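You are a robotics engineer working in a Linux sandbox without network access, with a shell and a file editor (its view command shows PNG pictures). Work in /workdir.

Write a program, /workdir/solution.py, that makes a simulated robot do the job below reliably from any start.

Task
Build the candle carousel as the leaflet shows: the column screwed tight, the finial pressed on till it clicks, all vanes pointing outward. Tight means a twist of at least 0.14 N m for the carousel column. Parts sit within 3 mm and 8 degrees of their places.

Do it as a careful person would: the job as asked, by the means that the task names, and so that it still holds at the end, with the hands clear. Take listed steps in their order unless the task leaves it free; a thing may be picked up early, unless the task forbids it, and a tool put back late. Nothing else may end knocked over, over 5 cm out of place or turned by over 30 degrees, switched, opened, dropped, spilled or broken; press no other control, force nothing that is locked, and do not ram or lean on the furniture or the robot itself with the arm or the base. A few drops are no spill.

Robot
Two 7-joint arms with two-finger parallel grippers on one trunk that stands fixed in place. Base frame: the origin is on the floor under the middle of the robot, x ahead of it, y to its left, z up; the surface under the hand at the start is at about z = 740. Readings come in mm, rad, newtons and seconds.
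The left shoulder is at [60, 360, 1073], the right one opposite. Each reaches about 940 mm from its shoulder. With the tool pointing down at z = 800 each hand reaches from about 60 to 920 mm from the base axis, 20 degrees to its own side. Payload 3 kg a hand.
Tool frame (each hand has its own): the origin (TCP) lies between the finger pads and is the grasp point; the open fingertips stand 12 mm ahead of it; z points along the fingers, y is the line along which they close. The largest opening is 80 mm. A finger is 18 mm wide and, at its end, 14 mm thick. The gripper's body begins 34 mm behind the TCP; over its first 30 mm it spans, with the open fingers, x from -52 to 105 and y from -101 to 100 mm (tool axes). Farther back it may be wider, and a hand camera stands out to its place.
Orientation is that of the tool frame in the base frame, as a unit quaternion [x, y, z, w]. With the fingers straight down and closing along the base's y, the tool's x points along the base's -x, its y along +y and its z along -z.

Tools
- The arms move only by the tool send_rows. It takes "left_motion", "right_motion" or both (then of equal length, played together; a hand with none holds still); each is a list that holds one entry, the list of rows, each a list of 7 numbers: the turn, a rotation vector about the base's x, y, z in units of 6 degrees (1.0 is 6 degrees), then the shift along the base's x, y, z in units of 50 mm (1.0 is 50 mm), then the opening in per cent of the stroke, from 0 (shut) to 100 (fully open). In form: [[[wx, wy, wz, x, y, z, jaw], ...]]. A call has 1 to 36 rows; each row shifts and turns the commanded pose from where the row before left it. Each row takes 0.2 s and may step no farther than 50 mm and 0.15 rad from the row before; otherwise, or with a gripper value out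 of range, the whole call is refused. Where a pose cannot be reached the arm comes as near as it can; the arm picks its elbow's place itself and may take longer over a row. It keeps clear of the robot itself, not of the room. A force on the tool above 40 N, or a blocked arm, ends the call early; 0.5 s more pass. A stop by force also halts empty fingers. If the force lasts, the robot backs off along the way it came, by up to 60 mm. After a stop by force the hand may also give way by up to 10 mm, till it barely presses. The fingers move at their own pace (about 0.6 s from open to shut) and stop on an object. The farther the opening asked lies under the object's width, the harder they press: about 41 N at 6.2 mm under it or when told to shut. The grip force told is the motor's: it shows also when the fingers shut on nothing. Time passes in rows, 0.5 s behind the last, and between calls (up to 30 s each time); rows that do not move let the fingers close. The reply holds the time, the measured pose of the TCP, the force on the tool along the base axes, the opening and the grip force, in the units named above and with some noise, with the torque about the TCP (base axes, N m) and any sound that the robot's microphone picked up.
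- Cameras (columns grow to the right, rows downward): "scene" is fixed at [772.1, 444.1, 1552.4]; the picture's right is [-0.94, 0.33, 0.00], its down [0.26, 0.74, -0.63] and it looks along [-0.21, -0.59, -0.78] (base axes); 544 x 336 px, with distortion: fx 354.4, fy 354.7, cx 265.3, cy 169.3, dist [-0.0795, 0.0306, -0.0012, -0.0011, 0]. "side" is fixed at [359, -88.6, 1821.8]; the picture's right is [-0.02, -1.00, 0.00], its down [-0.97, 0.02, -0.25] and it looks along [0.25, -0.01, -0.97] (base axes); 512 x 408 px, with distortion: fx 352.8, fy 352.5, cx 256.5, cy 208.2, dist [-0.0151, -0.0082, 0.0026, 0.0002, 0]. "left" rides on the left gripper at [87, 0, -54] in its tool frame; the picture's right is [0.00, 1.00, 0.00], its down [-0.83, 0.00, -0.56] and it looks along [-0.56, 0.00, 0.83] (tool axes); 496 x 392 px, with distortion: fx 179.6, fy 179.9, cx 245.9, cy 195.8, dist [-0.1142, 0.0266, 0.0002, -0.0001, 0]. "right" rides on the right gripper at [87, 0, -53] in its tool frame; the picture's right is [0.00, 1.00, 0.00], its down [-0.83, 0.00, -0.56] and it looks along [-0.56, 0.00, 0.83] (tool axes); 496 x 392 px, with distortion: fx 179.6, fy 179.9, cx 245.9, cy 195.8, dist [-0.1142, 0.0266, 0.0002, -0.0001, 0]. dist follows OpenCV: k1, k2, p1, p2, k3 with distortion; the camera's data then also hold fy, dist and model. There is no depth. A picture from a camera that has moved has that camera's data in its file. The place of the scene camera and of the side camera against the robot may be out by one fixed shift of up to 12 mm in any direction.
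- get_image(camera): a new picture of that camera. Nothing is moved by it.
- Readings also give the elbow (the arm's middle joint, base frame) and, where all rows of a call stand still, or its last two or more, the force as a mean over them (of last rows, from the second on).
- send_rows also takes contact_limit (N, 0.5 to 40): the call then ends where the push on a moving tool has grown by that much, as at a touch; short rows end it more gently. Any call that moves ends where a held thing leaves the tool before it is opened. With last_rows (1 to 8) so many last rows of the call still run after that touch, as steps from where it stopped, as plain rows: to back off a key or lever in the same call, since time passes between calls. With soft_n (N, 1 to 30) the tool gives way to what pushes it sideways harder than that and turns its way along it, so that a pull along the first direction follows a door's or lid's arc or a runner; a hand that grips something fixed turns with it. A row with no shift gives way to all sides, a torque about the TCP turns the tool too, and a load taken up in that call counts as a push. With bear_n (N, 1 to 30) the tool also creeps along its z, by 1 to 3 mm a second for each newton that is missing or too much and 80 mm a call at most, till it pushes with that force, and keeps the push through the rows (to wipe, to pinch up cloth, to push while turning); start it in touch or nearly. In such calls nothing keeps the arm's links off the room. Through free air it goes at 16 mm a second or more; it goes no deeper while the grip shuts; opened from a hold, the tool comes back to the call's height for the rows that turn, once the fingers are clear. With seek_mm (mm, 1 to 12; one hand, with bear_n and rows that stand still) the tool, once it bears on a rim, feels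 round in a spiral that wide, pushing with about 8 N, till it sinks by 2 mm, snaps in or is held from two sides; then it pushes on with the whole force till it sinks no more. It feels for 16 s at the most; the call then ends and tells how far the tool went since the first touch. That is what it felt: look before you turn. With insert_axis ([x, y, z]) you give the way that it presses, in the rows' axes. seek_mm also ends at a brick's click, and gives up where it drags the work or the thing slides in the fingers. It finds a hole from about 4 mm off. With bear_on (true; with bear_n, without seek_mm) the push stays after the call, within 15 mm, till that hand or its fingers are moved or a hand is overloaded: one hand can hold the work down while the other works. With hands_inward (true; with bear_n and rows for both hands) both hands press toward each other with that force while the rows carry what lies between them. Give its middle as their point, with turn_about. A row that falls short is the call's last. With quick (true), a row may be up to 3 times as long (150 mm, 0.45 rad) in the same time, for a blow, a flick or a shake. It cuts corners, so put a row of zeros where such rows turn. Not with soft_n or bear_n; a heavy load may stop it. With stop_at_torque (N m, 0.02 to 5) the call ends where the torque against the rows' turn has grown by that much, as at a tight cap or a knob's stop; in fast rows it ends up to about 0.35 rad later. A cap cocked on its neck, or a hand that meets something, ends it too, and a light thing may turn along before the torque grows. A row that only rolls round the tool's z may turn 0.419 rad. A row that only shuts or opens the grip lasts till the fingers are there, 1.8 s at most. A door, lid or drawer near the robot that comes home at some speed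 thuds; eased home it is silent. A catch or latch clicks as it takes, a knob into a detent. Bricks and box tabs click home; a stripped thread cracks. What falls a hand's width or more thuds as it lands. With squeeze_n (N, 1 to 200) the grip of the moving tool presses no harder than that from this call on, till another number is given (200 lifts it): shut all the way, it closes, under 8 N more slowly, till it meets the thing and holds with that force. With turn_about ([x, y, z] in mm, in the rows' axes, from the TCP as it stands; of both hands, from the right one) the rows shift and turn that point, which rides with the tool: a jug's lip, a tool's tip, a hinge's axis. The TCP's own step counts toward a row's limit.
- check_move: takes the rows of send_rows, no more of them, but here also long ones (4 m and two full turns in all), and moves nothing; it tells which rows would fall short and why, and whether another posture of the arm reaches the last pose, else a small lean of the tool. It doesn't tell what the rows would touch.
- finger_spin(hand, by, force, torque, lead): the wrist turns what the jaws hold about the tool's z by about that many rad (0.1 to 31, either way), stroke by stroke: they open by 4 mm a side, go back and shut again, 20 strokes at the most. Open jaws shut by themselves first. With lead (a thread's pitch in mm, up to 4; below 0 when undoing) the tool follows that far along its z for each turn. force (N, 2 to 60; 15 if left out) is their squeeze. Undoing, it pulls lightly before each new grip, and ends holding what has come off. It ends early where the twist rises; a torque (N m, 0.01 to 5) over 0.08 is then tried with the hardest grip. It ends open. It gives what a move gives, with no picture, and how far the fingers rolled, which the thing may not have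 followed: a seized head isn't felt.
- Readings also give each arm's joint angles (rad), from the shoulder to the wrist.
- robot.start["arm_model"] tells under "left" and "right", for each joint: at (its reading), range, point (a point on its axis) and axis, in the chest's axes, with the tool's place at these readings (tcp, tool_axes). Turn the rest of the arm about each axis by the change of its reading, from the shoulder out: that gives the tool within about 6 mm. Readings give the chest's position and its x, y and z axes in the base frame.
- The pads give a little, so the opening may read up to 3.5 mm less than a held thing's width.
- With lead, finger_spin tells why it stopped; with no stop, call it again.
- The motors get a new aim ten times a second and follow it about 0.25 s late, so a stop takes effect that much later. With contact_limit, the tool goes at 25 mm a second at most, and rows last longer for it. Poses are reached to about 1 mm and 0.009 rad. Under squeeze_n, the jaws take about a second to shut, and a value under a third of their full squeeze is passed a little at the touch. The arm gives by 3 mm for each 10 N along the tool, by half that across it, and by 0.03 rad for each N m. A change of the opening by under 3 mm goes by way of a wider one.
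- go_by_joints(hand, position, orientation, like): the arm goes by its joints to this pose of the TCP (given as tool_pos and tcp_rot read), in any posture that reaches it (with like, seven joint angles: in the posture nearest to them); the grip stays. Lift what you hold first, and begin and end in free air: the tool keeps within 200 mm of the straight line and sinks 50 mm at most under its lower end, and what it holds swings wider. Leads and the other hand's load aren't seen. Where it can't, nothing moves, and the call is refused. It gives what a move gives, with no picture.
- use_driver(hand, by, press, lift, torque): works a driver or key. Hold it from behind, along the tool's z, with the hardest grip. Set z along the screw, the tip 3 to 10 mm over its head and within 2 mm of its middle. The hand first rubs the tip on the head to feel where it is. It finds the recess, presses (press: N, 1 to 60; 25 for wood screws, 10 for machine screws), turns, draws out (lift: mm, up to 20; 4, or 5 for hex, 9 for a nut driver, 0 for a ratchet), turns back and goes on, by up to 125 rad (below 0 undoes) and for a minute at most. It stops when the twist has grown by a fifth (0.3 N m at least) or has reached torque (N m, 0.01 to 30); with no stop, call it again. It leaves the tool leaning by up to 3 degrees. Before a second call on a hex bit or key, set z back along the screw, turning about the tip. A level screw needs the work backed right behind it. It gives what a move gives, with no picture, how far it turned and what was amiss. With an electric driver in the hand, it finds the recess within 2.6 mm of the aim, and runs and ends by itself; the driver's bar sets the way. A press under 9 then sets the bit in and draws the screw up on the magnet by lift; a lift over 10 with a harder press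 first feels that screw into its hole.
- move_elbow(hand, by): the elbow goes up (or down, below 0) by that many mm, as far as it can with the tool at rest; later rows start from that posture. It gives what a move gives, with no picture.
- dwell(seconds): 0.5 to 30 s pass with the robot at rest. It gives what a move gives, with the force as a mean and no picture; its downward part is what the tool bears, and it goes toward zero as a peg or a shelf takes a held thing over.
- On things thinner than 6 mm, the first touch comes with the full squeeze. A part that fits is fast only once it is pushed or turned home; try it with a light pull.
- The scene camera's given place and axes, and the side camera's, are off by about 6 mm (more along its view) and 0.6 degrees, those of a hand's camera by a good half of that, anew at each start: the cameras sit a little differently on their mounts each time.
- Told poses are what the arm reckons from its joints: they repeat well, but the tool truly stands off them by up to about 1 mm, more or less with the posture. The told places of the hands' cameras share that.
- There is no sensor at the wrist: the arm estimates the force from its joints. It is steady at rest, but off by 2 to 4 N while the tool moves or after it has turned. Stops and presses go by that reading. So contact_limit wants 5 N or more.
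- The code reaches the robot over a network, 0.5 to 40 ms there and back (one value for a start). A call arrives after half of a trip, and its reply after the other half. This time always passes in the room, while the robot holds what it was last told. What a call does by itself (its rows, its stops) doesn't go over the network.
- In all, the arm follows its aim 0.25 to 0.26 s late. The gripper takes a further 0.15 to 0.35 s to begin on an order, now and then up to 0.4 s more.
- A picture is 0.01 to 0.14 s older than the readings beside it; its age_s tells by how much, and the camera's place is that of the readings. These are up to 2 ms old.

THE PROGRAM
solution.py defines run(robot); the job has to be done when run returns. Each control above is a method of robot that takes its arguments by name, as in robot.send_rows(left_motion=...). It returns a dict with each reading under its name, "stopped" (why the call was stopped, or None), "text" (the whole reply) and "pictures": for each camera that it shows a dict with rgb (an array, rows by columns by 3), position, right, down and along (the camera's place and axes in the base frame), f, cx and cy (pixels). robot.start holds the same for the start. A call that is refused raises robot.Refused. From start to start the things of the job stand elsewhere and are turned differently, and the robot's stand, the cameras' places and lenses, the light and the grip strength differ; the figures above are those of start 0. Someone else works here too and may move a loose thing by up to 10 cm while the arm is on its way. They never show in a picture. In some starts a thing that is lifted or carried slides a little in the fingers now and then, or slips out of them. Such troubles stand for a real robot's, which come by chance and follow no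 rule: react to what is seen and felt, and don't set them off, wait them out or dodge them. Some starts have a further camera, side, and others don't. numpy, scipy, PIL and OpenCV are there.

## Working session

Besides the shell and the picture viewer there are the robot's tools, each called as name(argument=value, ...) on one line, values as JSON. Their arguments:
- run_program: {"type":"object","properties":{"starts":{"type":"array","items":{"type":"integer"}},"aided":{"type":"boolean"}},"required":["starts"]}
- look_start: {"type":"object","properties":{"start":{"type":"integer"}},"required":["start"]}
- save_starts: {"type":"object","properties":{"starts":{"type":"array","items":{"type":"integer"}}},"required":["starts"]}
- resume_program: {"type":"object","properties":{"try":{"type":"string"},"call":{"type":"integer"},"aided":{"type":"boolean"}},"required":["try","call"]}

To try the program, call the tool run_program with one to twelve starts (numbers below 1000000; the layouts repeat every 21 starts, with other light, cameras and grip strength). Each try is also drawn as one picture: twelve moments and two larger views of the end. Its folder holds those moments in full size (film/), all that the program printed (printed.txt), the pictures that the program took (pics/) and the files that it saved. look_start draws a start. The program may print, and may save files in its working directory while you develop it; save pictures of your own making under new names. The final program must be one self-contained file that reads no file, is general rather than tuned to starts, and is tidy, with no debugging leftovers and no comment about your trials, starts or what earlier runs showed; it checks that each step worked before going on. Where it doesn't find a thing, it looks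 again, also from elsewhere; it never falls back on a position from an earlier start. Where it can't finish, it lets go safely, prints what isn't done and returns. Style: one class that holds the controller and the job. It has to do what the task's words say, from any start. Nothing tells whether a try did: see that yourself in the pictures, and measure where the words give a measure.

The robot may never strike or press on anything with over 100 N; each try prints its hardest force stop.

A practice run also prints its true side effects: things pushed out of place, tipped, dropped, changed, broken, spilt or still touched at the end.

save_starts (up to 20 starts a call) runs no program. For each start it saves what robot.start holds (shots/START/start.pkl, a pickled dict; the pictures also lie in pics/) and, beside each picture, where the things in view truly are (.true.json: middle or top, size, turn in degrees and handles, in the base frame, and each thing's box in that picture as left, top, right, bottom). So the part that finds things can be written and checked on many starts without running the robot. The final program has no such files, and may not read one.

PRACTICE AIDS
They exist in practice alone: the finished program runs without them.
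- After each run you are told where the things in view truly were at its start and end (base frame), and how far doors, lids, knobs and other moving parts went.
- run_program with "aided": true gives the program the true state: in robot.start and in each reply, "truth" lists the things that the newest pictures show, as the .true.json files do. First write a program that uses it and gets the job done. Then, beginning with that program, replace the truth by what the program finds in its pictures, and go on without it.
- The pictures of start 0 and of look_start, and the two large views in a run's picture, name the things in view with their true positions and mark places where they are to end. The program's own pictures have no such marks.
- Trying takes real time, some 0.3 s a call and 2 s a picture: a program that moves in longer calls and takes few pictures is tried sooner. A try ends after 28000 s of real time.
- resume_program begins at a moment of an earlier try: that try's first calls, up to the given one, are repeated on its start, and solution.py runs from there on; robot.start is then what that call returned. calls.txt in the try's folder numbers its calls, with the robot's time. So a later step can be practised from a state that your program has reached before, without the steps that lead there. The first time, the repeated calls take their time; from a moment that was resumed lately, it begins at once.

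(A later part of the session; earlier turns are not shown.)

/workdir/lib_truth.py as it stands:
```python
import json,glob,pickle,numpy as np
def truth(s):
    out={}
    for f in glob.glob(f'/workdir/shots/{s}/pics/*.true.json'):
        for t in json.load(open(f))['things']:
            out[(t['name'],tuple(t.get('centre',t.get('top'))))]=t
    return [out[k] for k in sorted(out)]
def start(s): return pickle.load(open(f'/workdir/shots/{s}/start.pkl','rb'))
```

```bash
cd /workdir; cat > mont.py <<'E'
import numpy as np, cv2, sys
from lib_truth import *
def proj(c,P):
    P=np.atleast_2d(P).astype(float)-c['position']
    x=P@c['right']; y=P@c['down']; z=P@c['along']
    x=x/z;y=y/z;k1,k2,p1,p2,k3=c['dist'];r2=x*x+y*y
    d=1+k1*r2+k2*r2*r2+k3*r2**3
    return np.c_[c['f']*(x*d+2*p1*x*y+p2*(r2+2*x*x))+c['cx'],c['fy']*(y*d+p1*(r2+2*y*y)+2*p2*x*y)+c['cy']]
def top(c,x0,x1,y0,y1,s,z=750):
    xs=np.arange(x1,x0,-1/s);ys=np.arange(y1,y0,-1/s)
    X,Y=np.meshgrid(xs,ys,indexing='ij')
    uv=proj(c,np.c_[X.ravel(),Y.ravel(),np.full(X.size,z)]).reshape(*X.shape,2).astype(np.float32)
    return cv2.remap(c['rgb'],uv[...,0],uv[...,1],cv2.INTER_CUBIC)
if __name__=='__main__':
  for k,ss in enumerate([range(1,7),range(7,13),range(13,19)]):
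    ims=[]
    for s in ss:
        st=start(s); im=top(st['pictures']['scene'],280,1000,-760,330,0.72)
        cv2.putText(im,str(s),(5,25),0,1,(255,255,0),2); ims.append(im)
    M=np.vstack([np.hstack(ims[i:i+2]) for i in (0,2,4)])
    cv2.imwrite(f'v/m{k}.png',M[...,::-1])
E
python3 mont.py; python3 -c "
from lib_truth import *
for s in range(40):
    st=start(s); p=st['pictures']
    print(s,[ (k,np.round(p[k]['position']).tolist(),p[k]['rgb'].shape[:2],p[k]['f']) for k in p if k in('scene','side')], p['right']['f'], p['right']['rgb'].shape, [ (t['centre'],t['yaw']) for t in truth(s) if t['name']=='carousel base'])
"
```

```text
0 [('scene', [772.0, 444.0, 1552.0], (336, 544), 354.4), ('side', [359.0, -89.0, 1822.0], (408, 512), 352.8)] 179.6 (392, 496, 3) [([587.0, -150.0, 758.0], -90.0)]
1 [('scene', [314.0, -1000.0, 1362.0], (336, 544), 360.8), ('side', [592.0, -314.0, 1849.0], (408, 512), 386.0)] 179.6 (392, 496, 3) [([637.0, -150.0, 758.0], -90.0)]
2 [('scene', [425.0, 509.0, 1476.0], (336, 544), 348.1), ('side', [862.0, -174.0, 1833.0], (408, 512), 450.3)] 179.6 (392, 496, 3) [([654.0, -204.0, 758.0], -88.0)]
3 [('scene', [674.0, 720.0, 1790.0], (336, 544), 419.5), ('side', [366.0, -212.0, 1783.0], (408, 512), 423.1)] 179.6 (392, 496, 3) [([587.0, -150.0, 758.0], -90.0)]
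4 [('scene', [47.0, -1192.0, 2198.0], (336, 544), 419.5), ('side', [446.0, -296.0, 1821.0], (408, 512), 435.1)] 179.6 (392, 496, 3) [([687.0, -200.0, 758.0], -90.0)]
5 [('scene', [81.0, -1260.0, 2145.0], (336, 544), 419.5), ('side', [386.0, -515.0, 1757.0], (408, 512), 409.4)] 179.6 (392, 496, 3) [([640.0, -269.0, 758.0], -91.0)]
6 [('scene', [580.0, -745.0, 1685.0], (336, 544), 342.7), ('side', [396.0, -0.0, 1829.0], (408, 512), 384.5)] 179.6 (392, 496, 3) [([574.0, -138.0, 758.0], 175.0)]
7 [('scene', [198.0, -992.0, 1460.0], (336, 544), 389.0), ('side', [713.0, -355.0, 1830.0], (408, 512), 340.4)] 179.6 (392, 496, 3) [([632.0, -201.0, 758.0], -96.0)]
8 [('scene', [228.0, -1091.0, 1710.0], (336, 544), 419.5), ('side', [386.0, -234.0, 1793.0], (408, 512), 492.3)] 179.6 (392, 496, 3) [([774.0, -52.0, 758.0], 176.0)]
9 [('scene', [16.0, -1102.0, 1673.0], (336, 544), 419.5), ('side', [482.0, -320.0, 1833.0], (408, 512), 379.9)] 179.6 (392, 496, 3) [([587.0, -150.0, 758.0], -90.0)]
10 [('scene', [128.0, -1144.0, 1733.0], (336, 544), 419.5), ('side', [603.0, -685.0, 2118.0], (408, 512), 505.5)] 179.6 (392, 496, 3) [([590.0, -205.0, 758.0], -86.0)]
11 [('scene', [-41.0, 229.0, 1476.0], (336, 544), 348.3), ('side', [309.0, -289.0, 1792.0], (408, 512), 430.6)] 179.6 (392, 496, 3) [([594.0, -188.0, 758.0], -94.0)]
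12 [('scene', [866.0, -771.0, 1640.0], (336, 544), 324.7), ('side', [400.0, 80.0, 1839.0], (408, 512), 486.8)] 179.6 (392, 496, 3) [([652.0, -123.0, 758.0], -92.0)]
13 [('scene', [-126.0, -1486.0, 1812.0], (336, 544), 419.5), ('side', [651.0, -62.0, 2202.0], (408, 512), 510.6)] 179.6 (392, 496, 3) [([575.0, -144.0, 758.0], -85.0)]
14 [('scene', [695.0, -874.0, 1624.0], (336, 544), 300.7), ('side', [174.0, -454.0, 2164.0], (408, 512), 547.7)] 179.6 (392, 496, 3) [([509.0, -170.0, 758.0], -8.0)]
15 [('scene', [809.0, -864.0, 1538.0], (336, 544), 305.3), ('side', [211.0, 622.0, 1113.0], (408, 512), 500.3)] 179.6 (392, 496, 3) [([607.0, -179.0, 758.0], -74.0)]
16 [('scene', [888.0, 330.0, 1644.0], (336, 544), 349.6), ('side', [398.0, 34.0, 1806.0], (408, 512), 319.7)] 179.6 (392, 496, 3) [([648.0, -134.0, 758.0], -88.0)]
17 [('scene', [695.0, 305.0, 1604.0], (336, 544), 307.5), ('side', [320.0, -378.0, 1769.0], (408, 512), 501.9)] 179.6 (392, 496, 3) [([583.0, -195.0, 758.0], -90.0)]
18 [('scene', [693.0, -760.0, 1648.0], (336, 544), 282.8), ('side', [381.0, -152.0, 1780.0], (408, 512), 506.3)] 179.6 (392, 496, 3) [([663.0, -253.0, 758.0], -90.0)]
19 [('scene', [261.0, -875.0, 1381.0], (336, 544), 358.0), ('side', [439.0, -26.0, 1775.0], (408, 512), 477.1)] 179.6 (392, 496, 3) [([687.0, -150.0, 758.0], -90.0)]
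20 [('scene', [380.0, -736.0, 1594.0], (336, 544), 351.9), ('side', [419.0, -157.0, 1732.0], (408, 512), 518.4)] 179.6 (392, 496, 3) [([634.0, -243.0, 758.0], -90.0)]
21 [('scene', [802.0, -1082.0, 1751.0], (336, 544), 419.5), ('side', [222.0, -157.0, 1790.0], (408, 512), 492.3)] 179.6 (392, 496, 3) [([587.0, -150.0, 758.0], -90.0)]
22 [('scene', [890.0, -917.0, 1407.0], (336, 544), 317.4), ('side', [218.0, -395.0, 2155.0], (408, 512), 547.7)] 179.6 (392, 496, 3) [([637.0, -150.0, 758.0], -90.0)]
23 [('scene', [245.0, -762.0, 1645.0], (336, 544), 399.3), ('side', [354.0, -182.0, 1843.0], (408, 512), 505.2)] 179.6 (392, 496, 3) [([654.0, -204.0, 758.0], -87.0)]
24 [('scene', [862.0, 281.0, 1649.0], (336, 544), 376.1), ('side', [17.0, -829.0, 1047.0], (408, 512), 457.5)] 179.6 (392, 496, 3) [([587.0, -150.0, 758.0], -90.0)]
25 [('scene', [387.0, -975.0, 1476.0], (336, 544), 318.0), ('side', [725.0, -321.0, 1827.0], (408, 512), 408.4)] 179.6 (392, 496, 3) [([687.0, -200.0, 758.0], -90.0)]
26 [('scene', [716.0, 436.0, 1401.0], (336, 544), 338.7), ('side', [377.0, -138.0, 1762.0], (408, 512), 398.8)] 179.6 (392, 496, 3) [([640.0, -269.0, 758.0], -91.0)]
27 [('scene', [861.0, 502.0, 1450.0], (336, 544), 307.0), ('side', [362.0, -453.0, 1810.0], (408, 512), 457.1)] 179.6 (392, 496, 3) [([575.0, -138.0, 758.0], 175.0)]
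28 [('scene', [254.0, 645.0, 1723.0], (336, 544), 419.5), ('side', [369.0, -255.0, 1834.0], (408, 512), 389.0)] 179.6 (392, 496, 3) [([632.0, -201.0, 758.0], -96.0)]
29 [('scene', [739.0, 375.0, 1631.0], (336, 544), 311.2), ('side', [310.0, -207.0, 2137.0], (408, 512), 547.7)] 179.6 (392, 496, 3) [([774.0, -52.0, 758.0], 176.0)]
30 [('scene', [780.0, -668.0, 1670.0], (336, 544), 297.7), ('side', [341.0, -135.0, 1822.0], (408, 512), 381.9)] 179.6 (392, 496, 3) [([587.0, -150.0, 758.0], -90.0)]
31 [('scene', [269.0, 499.0, 1436.0], (336, 544), 316.3), ('side', [845.0, -99.0, 1782.0], (408, 512), 458.9)] 179.6 (392, 496, 3) [([590.0, -205.0, 758.0], -86.0)]
32 [('scene', [59.0, -782.0, 1502.0], (336, 544), 415.6), ('side', [325.0, -268.0, 1795.0], (408, 512), 426.7)] 179.6 (392, 496, 3) [([594.0, -188.0, 758.0], -94.0)]
33 [('scene', [843.0, -1090.0, 1842.0], (336, 544), 419.5), ('side', [376.0, 70.0, 1837.0], (408, 512), 522.5)] 179.6 (392, 496, 3) [([652.0, -123.0, 758.0], -92.0)]
34 [('scene', [327.0, 569.0, 1426.0], (336, 544), 396.7), ('side', [846.0, -502.0, 2139.0], (408, 512), 547.7)] 179.6 (392, 496, 3) [([575.0, -144.0, 758.0], -85.0)]
35 [('scene', [810.0, -839.0, 1614.0], (336, 544), 297.8), ('side', [116.0, -528.0, 2133.0], (408, 512), 547.7)] 179.6 (392, 496, 3) [([509.0, -169.0, 758.0], -8.0)]
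36 [('scene', [793.0, -882.0, 1527.0], (336, 544), 305.8), ('side', [196.0, -462.0, 2146.0], (408, 512), 547.7)] 179.6 (392, 496, 3) [([607.0, -179.0, 758.0], -74.0)]
37 [('scene', [743.0, 560.0, 1458.0], (336, 544), 346.6), ('side', [384.0, -50.0, 1820.0], (408, 512), 367.7)] 179.6 (392, 496, 3) [([648.0, -134.0, 758.0], -88.0)]
38 [('scene', [256.0, 765.0, 1566.0], (336, 544), 419.5), ('side', [649.0, -308.0, 1805.0], (408, 512), 526.9)] 179.6 (392, 496, 3) [([583.0, -195.0, 758.0], -90.0)]
39 [('scene', [-193.0, -1410.0, 1745.0], (336, 544), 419.5), ('side', [617.0, -445.0, 1794.0], (408, 512), 390.5)] 179.6 (392, 496, 3) [([663.0, -253.0, 758.0], -90.0)]
```

View /workdir/v/m0.png

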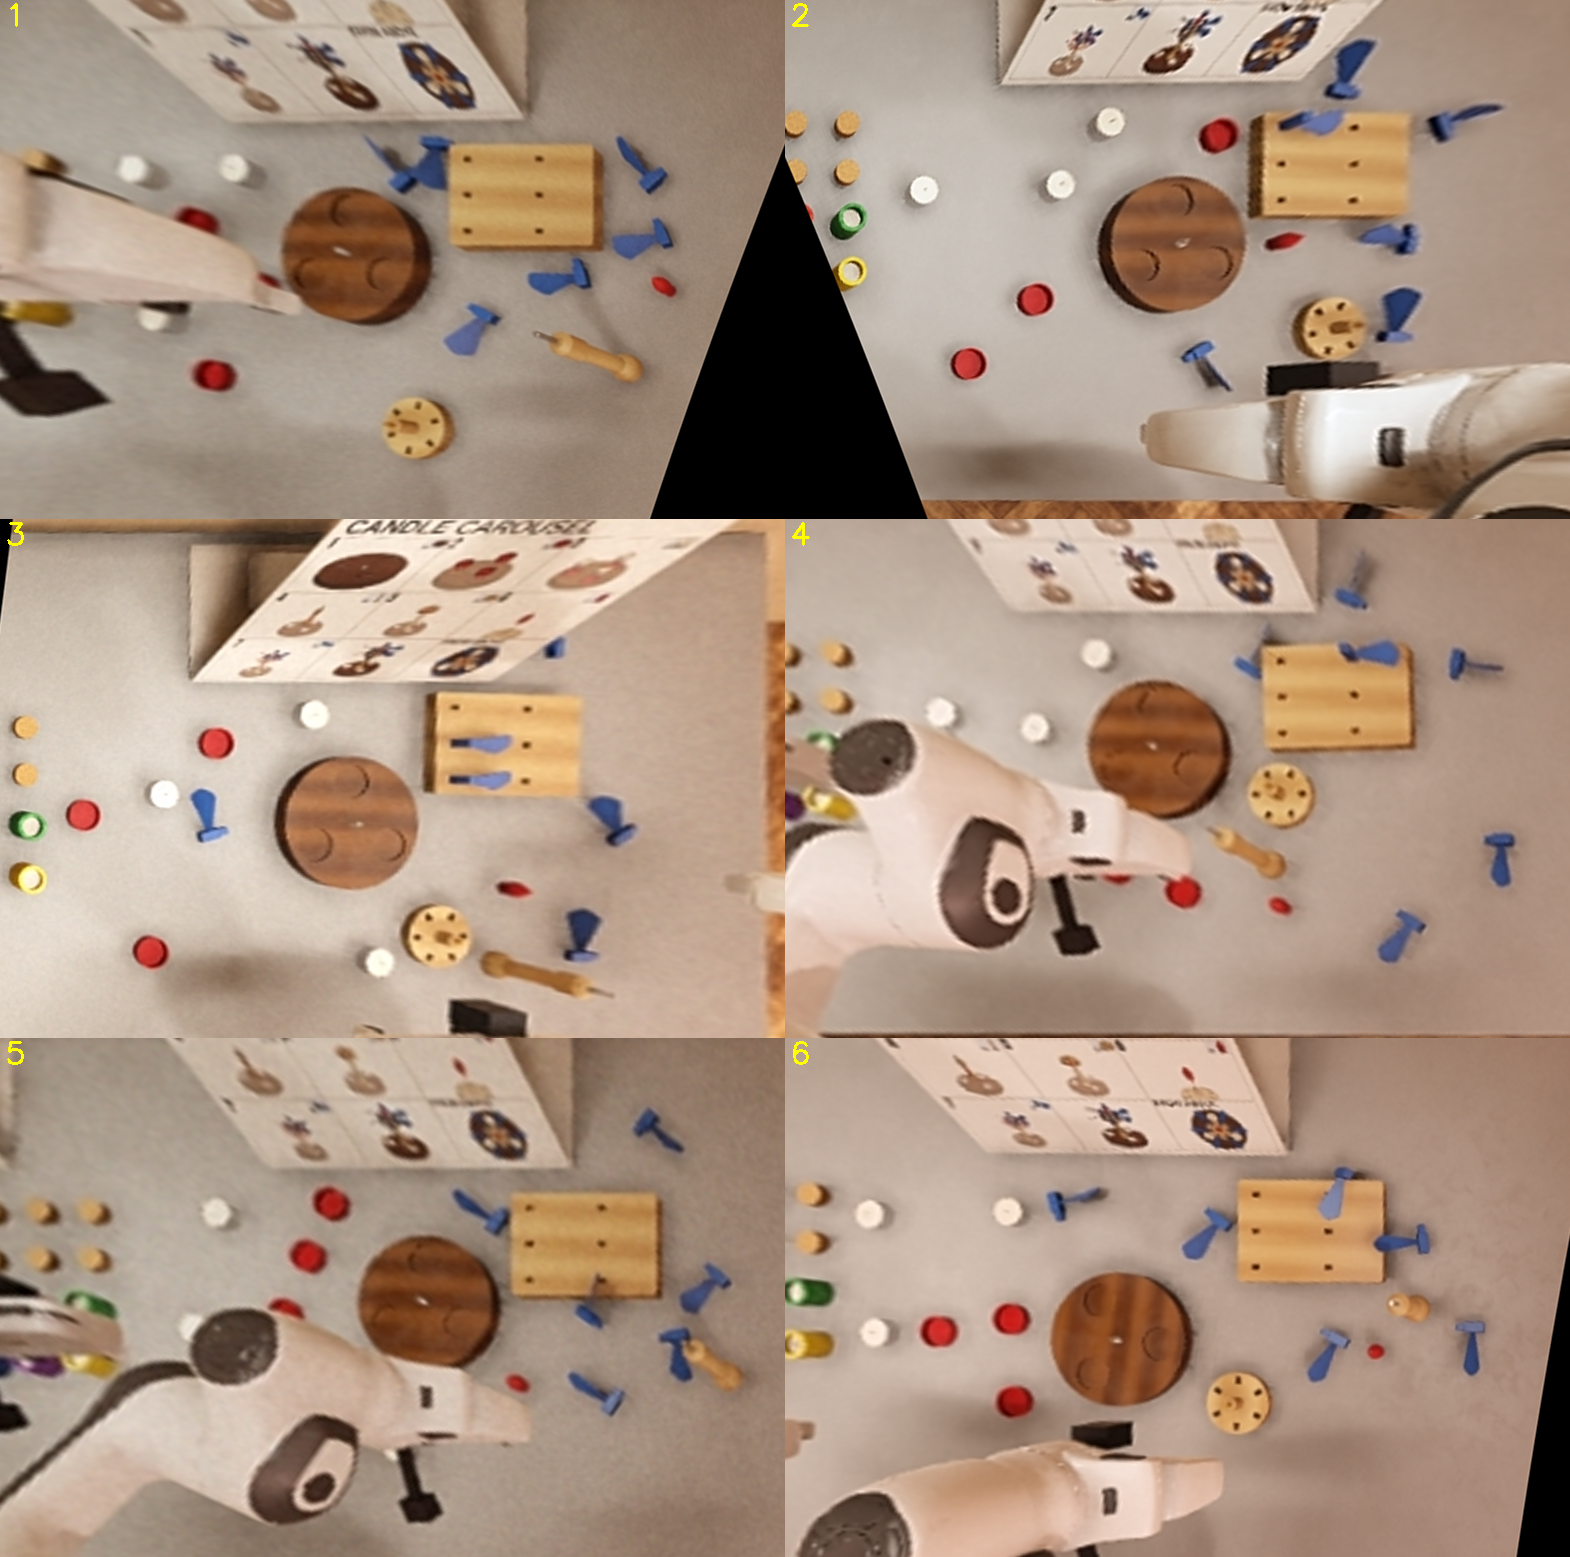

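View /workdir/v/m1.png

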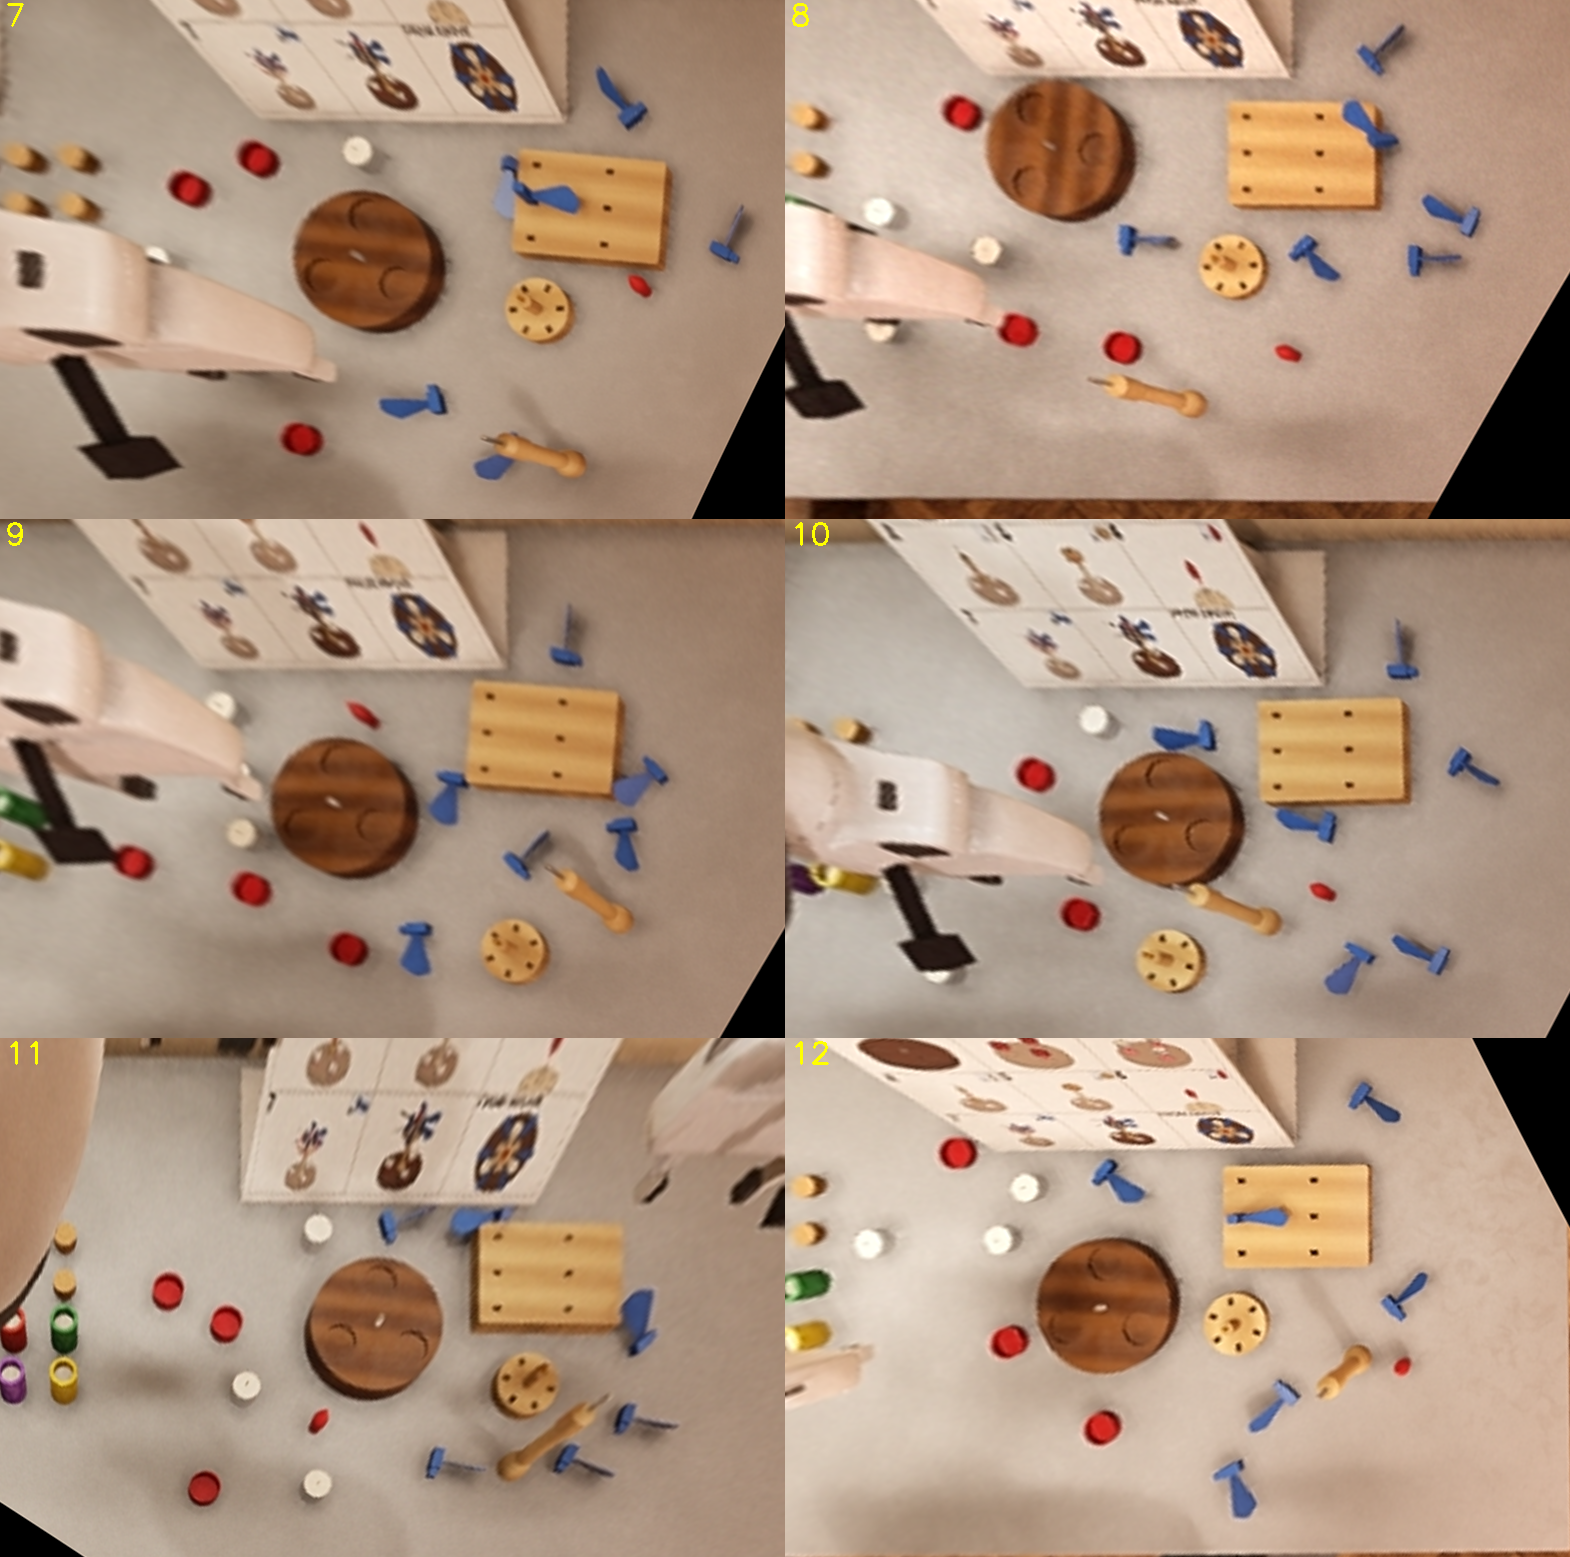

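View /workdir/v/m2.png

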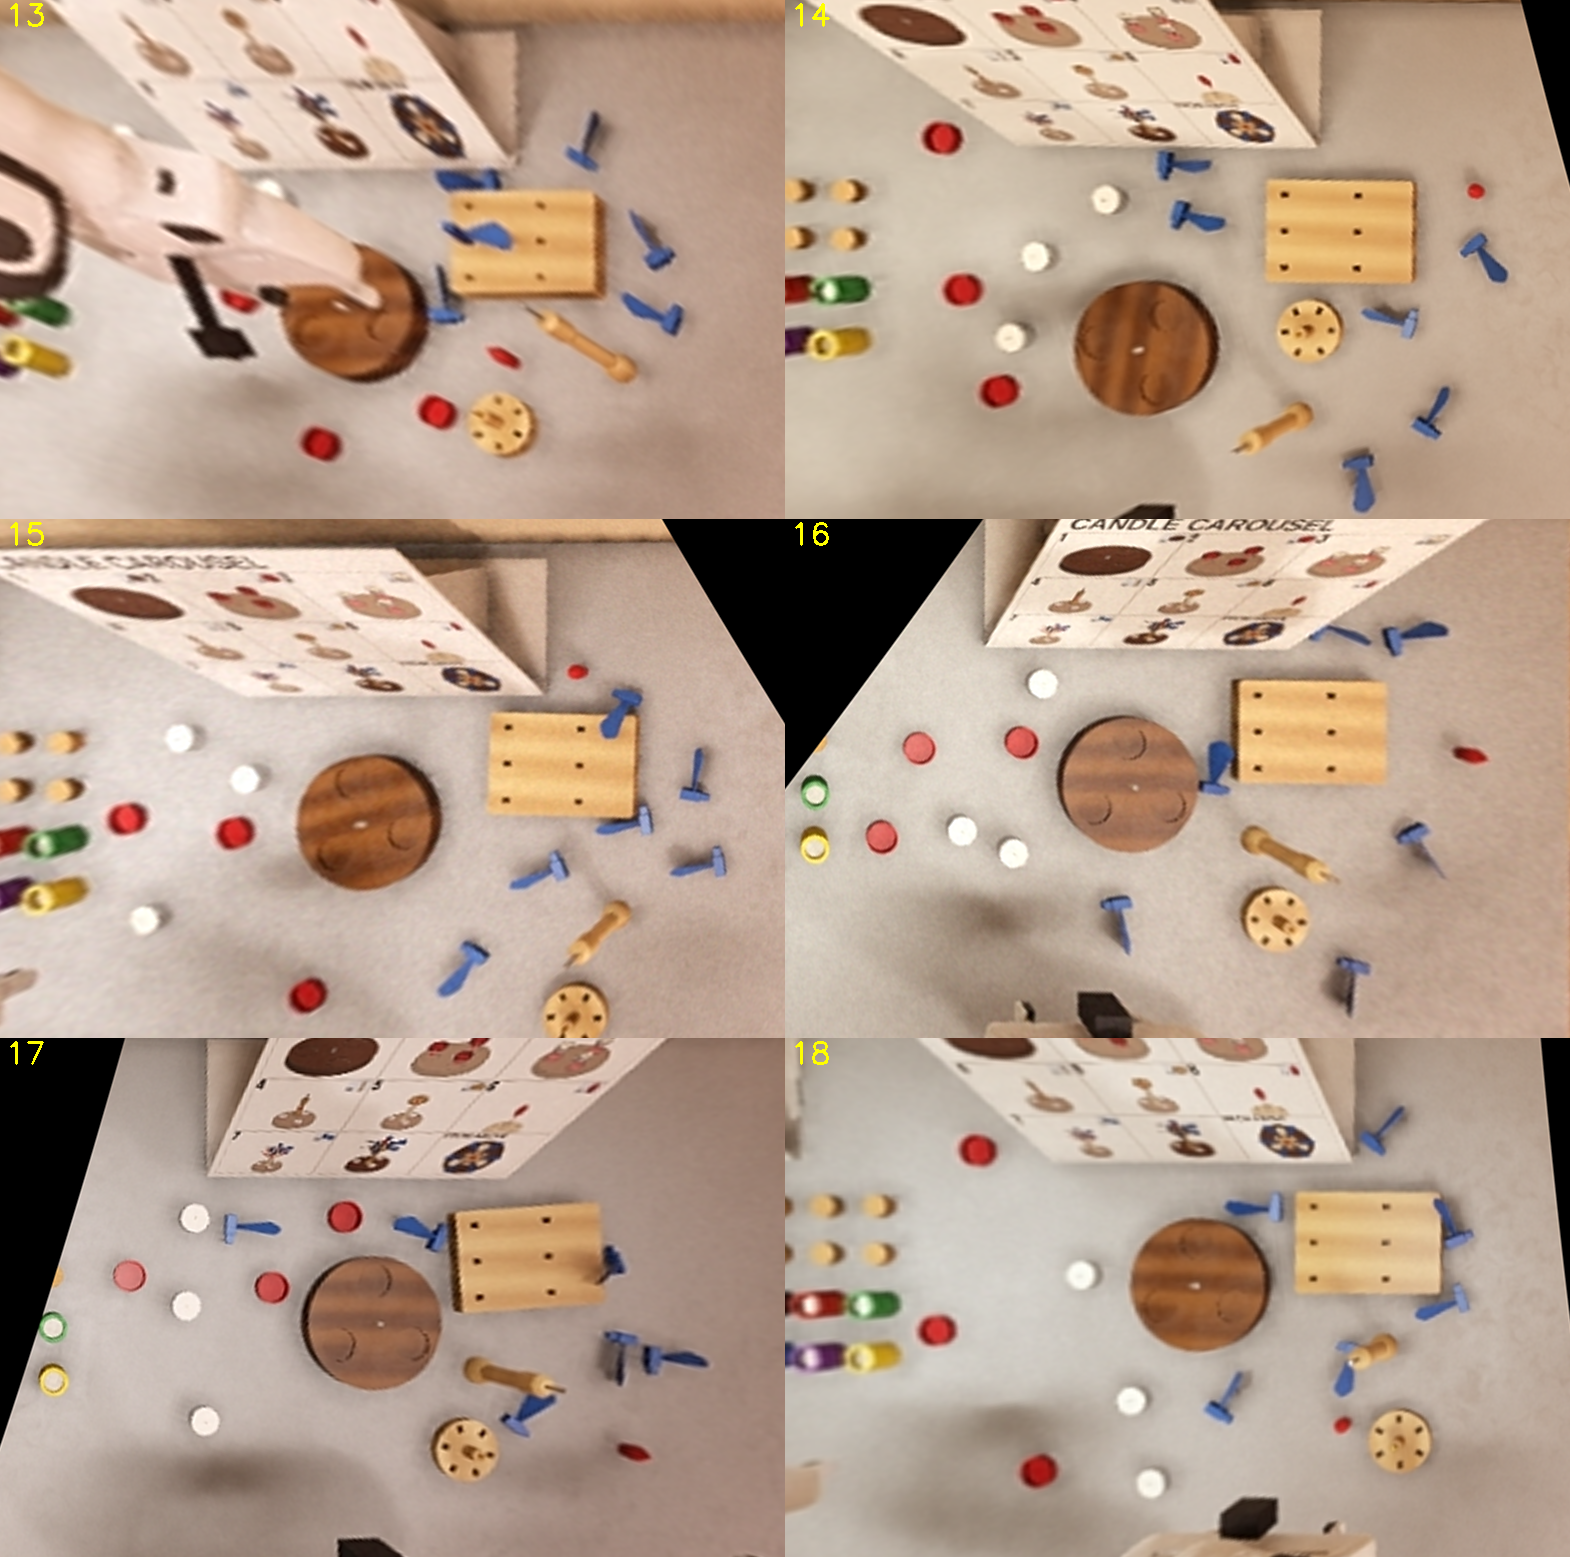

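```bash
cd /workdir; cat > xlib.py <<'E'
import numpy as np, pickle, cv2, time
from scipy.spatial.transform import Rotation as Rot
def rz(a): return Rot.from_rotvec([0,0,a]).as_matrix()
def down(yaw=0.,pitch=0.):
    # camera side (tool x) toward -x at yaw 0; pitch>0: fingers lean forward (away from camera side)
    return rz(yaw)@Rot.from_rotvec([0,-pitch,0]).as_matrix()@np.diag([-1.,1,-1])
class X:
    def __init__(s,robot):
        s.r=robot; s.last=robot.start; s.jaw={h:robot.start[h+'_opening']/0.8 for h in('left','right')}; s.log=[]
    def pose(s,h): return np.array(s.last[h+'_tool_pos']),Rot.from_quat(s.last[h+'_tcp_rot']).as_matrix()
    def rows(s,h,rows,**k):
        s.last=s.r.send_rows(**{h+'_motion':[[list(map(float,r)) for r in rows]]},**k); s.keep(s.last); return s.last
    def keep(s,r,tag=None):
        s.log.append({**{k:v for k,v in r.items()},'tag':tag})
    def move(s,h,p=None,R=None,jaw=None,step=40,turn=0.14,still=0,**k):
        p0,R0=s.pose(h); p=p0 if p is None else np.array(p,float); R=R0 if R is None else R
        if jaw is not None: s.jaw[h]=jaw/0.8
        w=Rot.from_matrix(R@R0.T).as_rotvec(); d=p-p0
        n=int(max(1,np.ceil(np.linalg.norm(d)/step),np.ceil(np.linalg.norm(w)/turn)))
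        rows=[[*(w/n/np.radians(6)),*(d/n/50),min(100,s.jaw[h])]]*n+[[0]*6+[min(100,s.jaw[h])]]*still
        for i in range(0,len(rows),36):
            r=s.rows(h,rows[i:i+36],**k)
            if r['stopped']: print('STOP',r['stopped']); break
        p1,R1=s.pose(h)
        e=np.linalg.norm(p1-p); a=np.linalg.norm(Rot.from_matrix(R1@R.T).as_rotvec())
        if e>2 or a>0.02: print('off',np.round(p1-p,1),round(a,3),np.round(s.last[h+'_joint angles'],2))
        return r
    def pic(s,c,tag=None):
        r=s.r.get_image(camera=c); s.last={**s.last,**r}; s.keep(s.last,tag); return r['pictures'][c]
    def look(s,h,target,dist,yaw,elev,tag=None):
        # camera axis at elev below the horizon, heading yaw
        pitch=np.radians(56)-elev
        R=down(yaw,pitch); al=R@np.array([-0.56,0,0.83]); p=np.array(target)-al*dist-R@np.array([87,0,-53.])
        s.move(h,p,R); return s.pic(h,tag)
    def save(s,n='log.pkl'): pickle.dump(s.log,open(n,'wb'))
    def true(s,name): return [t for t in s.last['truth'] if t['name']==name]
E
cat > e1.py <<'E'
def run(robot):
    x=X(robot); D=np.radians
    print(robot.start['truth'][:2])
    x.move('left',[400,400,1080])
    print(x.last.keys(), list(x.last['pictures']), x.last['text'])
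    h='right'
    x.move(h,[550,-300,1050])
    for y in (-60,-200,-330):
        for z,xx in ((900,900),(800,845)):
            x.look(h,[xx,y,z+20],190,0,D(38),'leaf')
    x.move(h,[550,-200,1000],down())
    for yaw,el,d in ((0,85,200),(0,56,200),(0,45,190),(0.8,56,200),(-0.8,56,200)):
        x.look(h,[587,-150,760],d,yaw,D(el),'base')
    print(x.last['text'])
    x.save()
E
cat xlib.py e1.py > solution.py
```

```text
(no output)
```

run_program(starts=[0], aided=true)

```text
start 0: the program ran to its end; ended at 24 s after 25 calls; force stops 0; side effects: none; picture: runs/004_start0/film.png
truly, at the start (base frame, mm): carousel base middle [587.0, -150.0, 758.0], turned -90.0 degrees; tealight holder middle [584.0, 177.0, 746.0], turned -104.0 degrees; tall tealight middle [466.0, 112.0, 749.0], turned -79.0 degrees; tealight holder middle [728.0, 150.0, 746.0], turned -91.0 degrees; tall tealight middle [447.0, -75.0, 749.0], turned -30.0 degrees; tealight holder middle [543.0, -10.0, 746.0], turned -67.0 degrees; tall tealight middle [371.0, -49.0, 749.0], turned -135.0 degrees; vane hub middle [535.0, -353.0, 762.0], turned -155.0 degrees; blue vane middle [644.0, -344.0, 765.0], turned -94.0 degrees; blue vane middle [716.0, -209.0, 751.0], turned 69.0 degrees; blue vane middle [688.0, 0.0, 751.0], turned -19.0 degrees; blue vane middle [658.0, -487.0, 769.0], turned 98.0 degrees; blue vane middle [435.0, -218.0, 751.0], turned 75.0 degrees; blue vane middle [793.0, -457.0, 751.0], turned -150.0 degrees; carousel column middle [489.0, -501.0, 811.0], turned -19.0 degrees; red finial middle [614.0, -530.0, 758.0], turned 167.0 degrees
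truly, at the end (base frame, mm): carousel base middle [587.0, -150.0, 758.0], turned -90.0 degrees; tealight holder middle [584.0, 177.0, 746.0], turned -104.0 degrees; tall tealight middle [466.0, 112.0, 749.0], turned -79.0 degrees; tealight holder middle [728.0, 150.0, 746.0], turned -91.0 degrees; tall tealight middle [447.0, -75.0, 749.0], turned -30.0 degrees; tealight holder middle [543.0, -10.0, 746.0], turned -67.0 degrees; tall tealight middle [371.0, -49.0, 749.0], turned -135.0 degrees; vane hub middle [535.0, -353.0, 762.0], turned -155.0 degrees; blue vane middle [644.0, -344.0, 765.0], turned -94.0 degrees; blue vane middle [716.0, -209.0, 751.0], turned 69.0 degrees; blue vane middle [688.0, 0.0, 751.0], turned -19.0 degrees; blue vane middle [658.0, -487.0, 769.0], turned 98.0 degrees; blue vane middle [435.0, -218.0, 751.0], turned 75.0 degrees; blue vane middle [793.0, -457.0, 751.0], turned -150.0 degrees; carousel column middle [489.0, -501.0, 811.0], turned -19.0 degrees; red finial middle [614.0, -530.0, 758.0], turned 167.0 degrees
[{'name': 'carousel base', 'centre': [587.0, -150.0, 758.0], 'size': [182.0, 182.0, 36.0], 'yaw': -90.0, 'tilt': 0, 'foot_top_z': [740.0, 776.0]}, {'name': 'tealight holder', 'centre': [584.0, 177.0, 746.0], 'size': [44.0, 44.0, 13.0], 'yaw': -104.0, 'tilt': 0, 'foot_top_z': [740.0, 753.0]}]
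dict_keys(['stopped', 'text', 'clock', 'left_tool_pos', 'left_tcp_rot', 'left_ft_force', 'left_wrist_torque', 'left_opening', 'left_finger_force', 'left_joint angles', 'left_elbow', 'right_tool_pos', 'right_tcp_rot', 'right_ft_force', 'right_wrist_torque', 'right_opening', 'right_finger_force', 'right_joint angles', 'right_elbow', "left joints allow a turn about the tool's z of", 'chest position', 'chest axes', 'truth', 'pictures']) [] clock: 2.5
left_tool_pos: [400.4, 400.1, 1079.5]
left_tcp_rot: [0.0, 1.0, 0.0, 0.0]
left_ft_force: [0.1, 0.7, 0.5]
left_wrist_torque: [-0.16, 0.05, -0.05]
left_opening: 80.0
left_finger_force: 0.1
left_joint angles: [0.229, -0.693, -0.311, 2.66, -0.215, 1.159, 0.073]
left_elbow: [-72.2, 417.2, 1366.0]
right_tool_pos: [483.8, -403.5, 999.0]
right_tcp_rot: [0.0, 1.0, 0.0, -0.001]
right_ft_force: [0.7, 0.7, 0.7]
right_wrist_torque: [-0.1, 0.11, -0.15]
right_opening: 80.0
right_finger_force: 0.1
right_joint angles: [-0.126, -0.267, 0.023, 2.564, 0.009, 0.846, -0.11]
right_elbow: [56.8, -358.1, 1400.0]
left joints allow a turn about the tool's z of: [4.538, -3.142]
chest position: [0.2, -0.1, 1073.1]
chest axes: [[1.0, 0.0001, -0.0001], [-0.0001, 1.0, 0.0], [0.0001, 0.0, 1.0]]
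off [-1.6 -0.3 -1.5] 0.005 [ 0.   -0.01  0.31  2.28  0.    0.87  0.31]
taken
```

```bash
cd /workdir; ls runs/004_start0 runs/004_start0/pics; cat runs/004_start0/calls.txt | head -8 | cut -c1-300; cat > show.py <<'E'
import sys,pickle,cv2,numpy as np,glob
def pics(run,tag=None):
    L=pickle.load(open(glob.glob(f'/workdir/runs/{run}*/log.pkl')[0],'rb'))
    return [(l,c,p) for l in L for c,p in l.get('pictures',{}).items() if (l['tag'] is not None and (tag is None or l['tag']==tag))]
def grid(ims,n,name,s=1):
    ims=[cv2.resize(i,None,fx=s,fy=s,interpolation=cv2.INTER_CUBIC) if s!=1 else i for i in ims]
    H=max(i.shape[0] for i in ims);W=max(i.shape[1] for i in ims)
    ims=[cv2.copyMakeBorder(i,0,H-i.shape[0],0,W-i.shape[1],0) for i in ims]
    while len(ims)%n: ims.append(np.zeros_like(ims[0]))
    cv2.imwrite(f'/workdir/v/{name}.png',np.vstack([np.hstack(ims[i:i+n]) for i in range(0,len(ims),n)])[...,::-1])
E
python3 -c "
from show import *
P=pics('004','leaf'); grid([p['rgb'][:300] for l,c,p in P][::2],1,'a',2.4)
grid([p['rgb'][:300] for l,c,p in P][1::2],1,'b',2.4)
P=pics('004','base'); grid([p['rgb'] for l,c,p in P][:4],2,'c',1.6)
"
```

```text
runs/004_start0:
calls.txt
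film
film.png
log.pkl
pics
printed.txt
solution.py

runs/004_start0/pics:
000_left.json
000_left.png
000_right.json
000_right.png
000_scene.json
000_scene.png
000_side.json
000_side.png
005_right.json
005_right.png
007_right.json
007_right.png
009_right.json
009_right.png
011_right.json
011_right.png
014_right.json
014_right.png
016_right.json
016_right.png
019_right.json
019_right.png
022_right.json
022_right.png
024_right.json
024_right.png
026_right.json
026_right.png
029_right.json
029_right.png
1 2.5 s send_rows
2 3.8 s send_rows
3 6.5 s send_rows
4 6.5 s get_image
5 7.8 s send_rows
6 7.8 s get_image
7 9.5 s send_rows
8 9.5 s get_image
```

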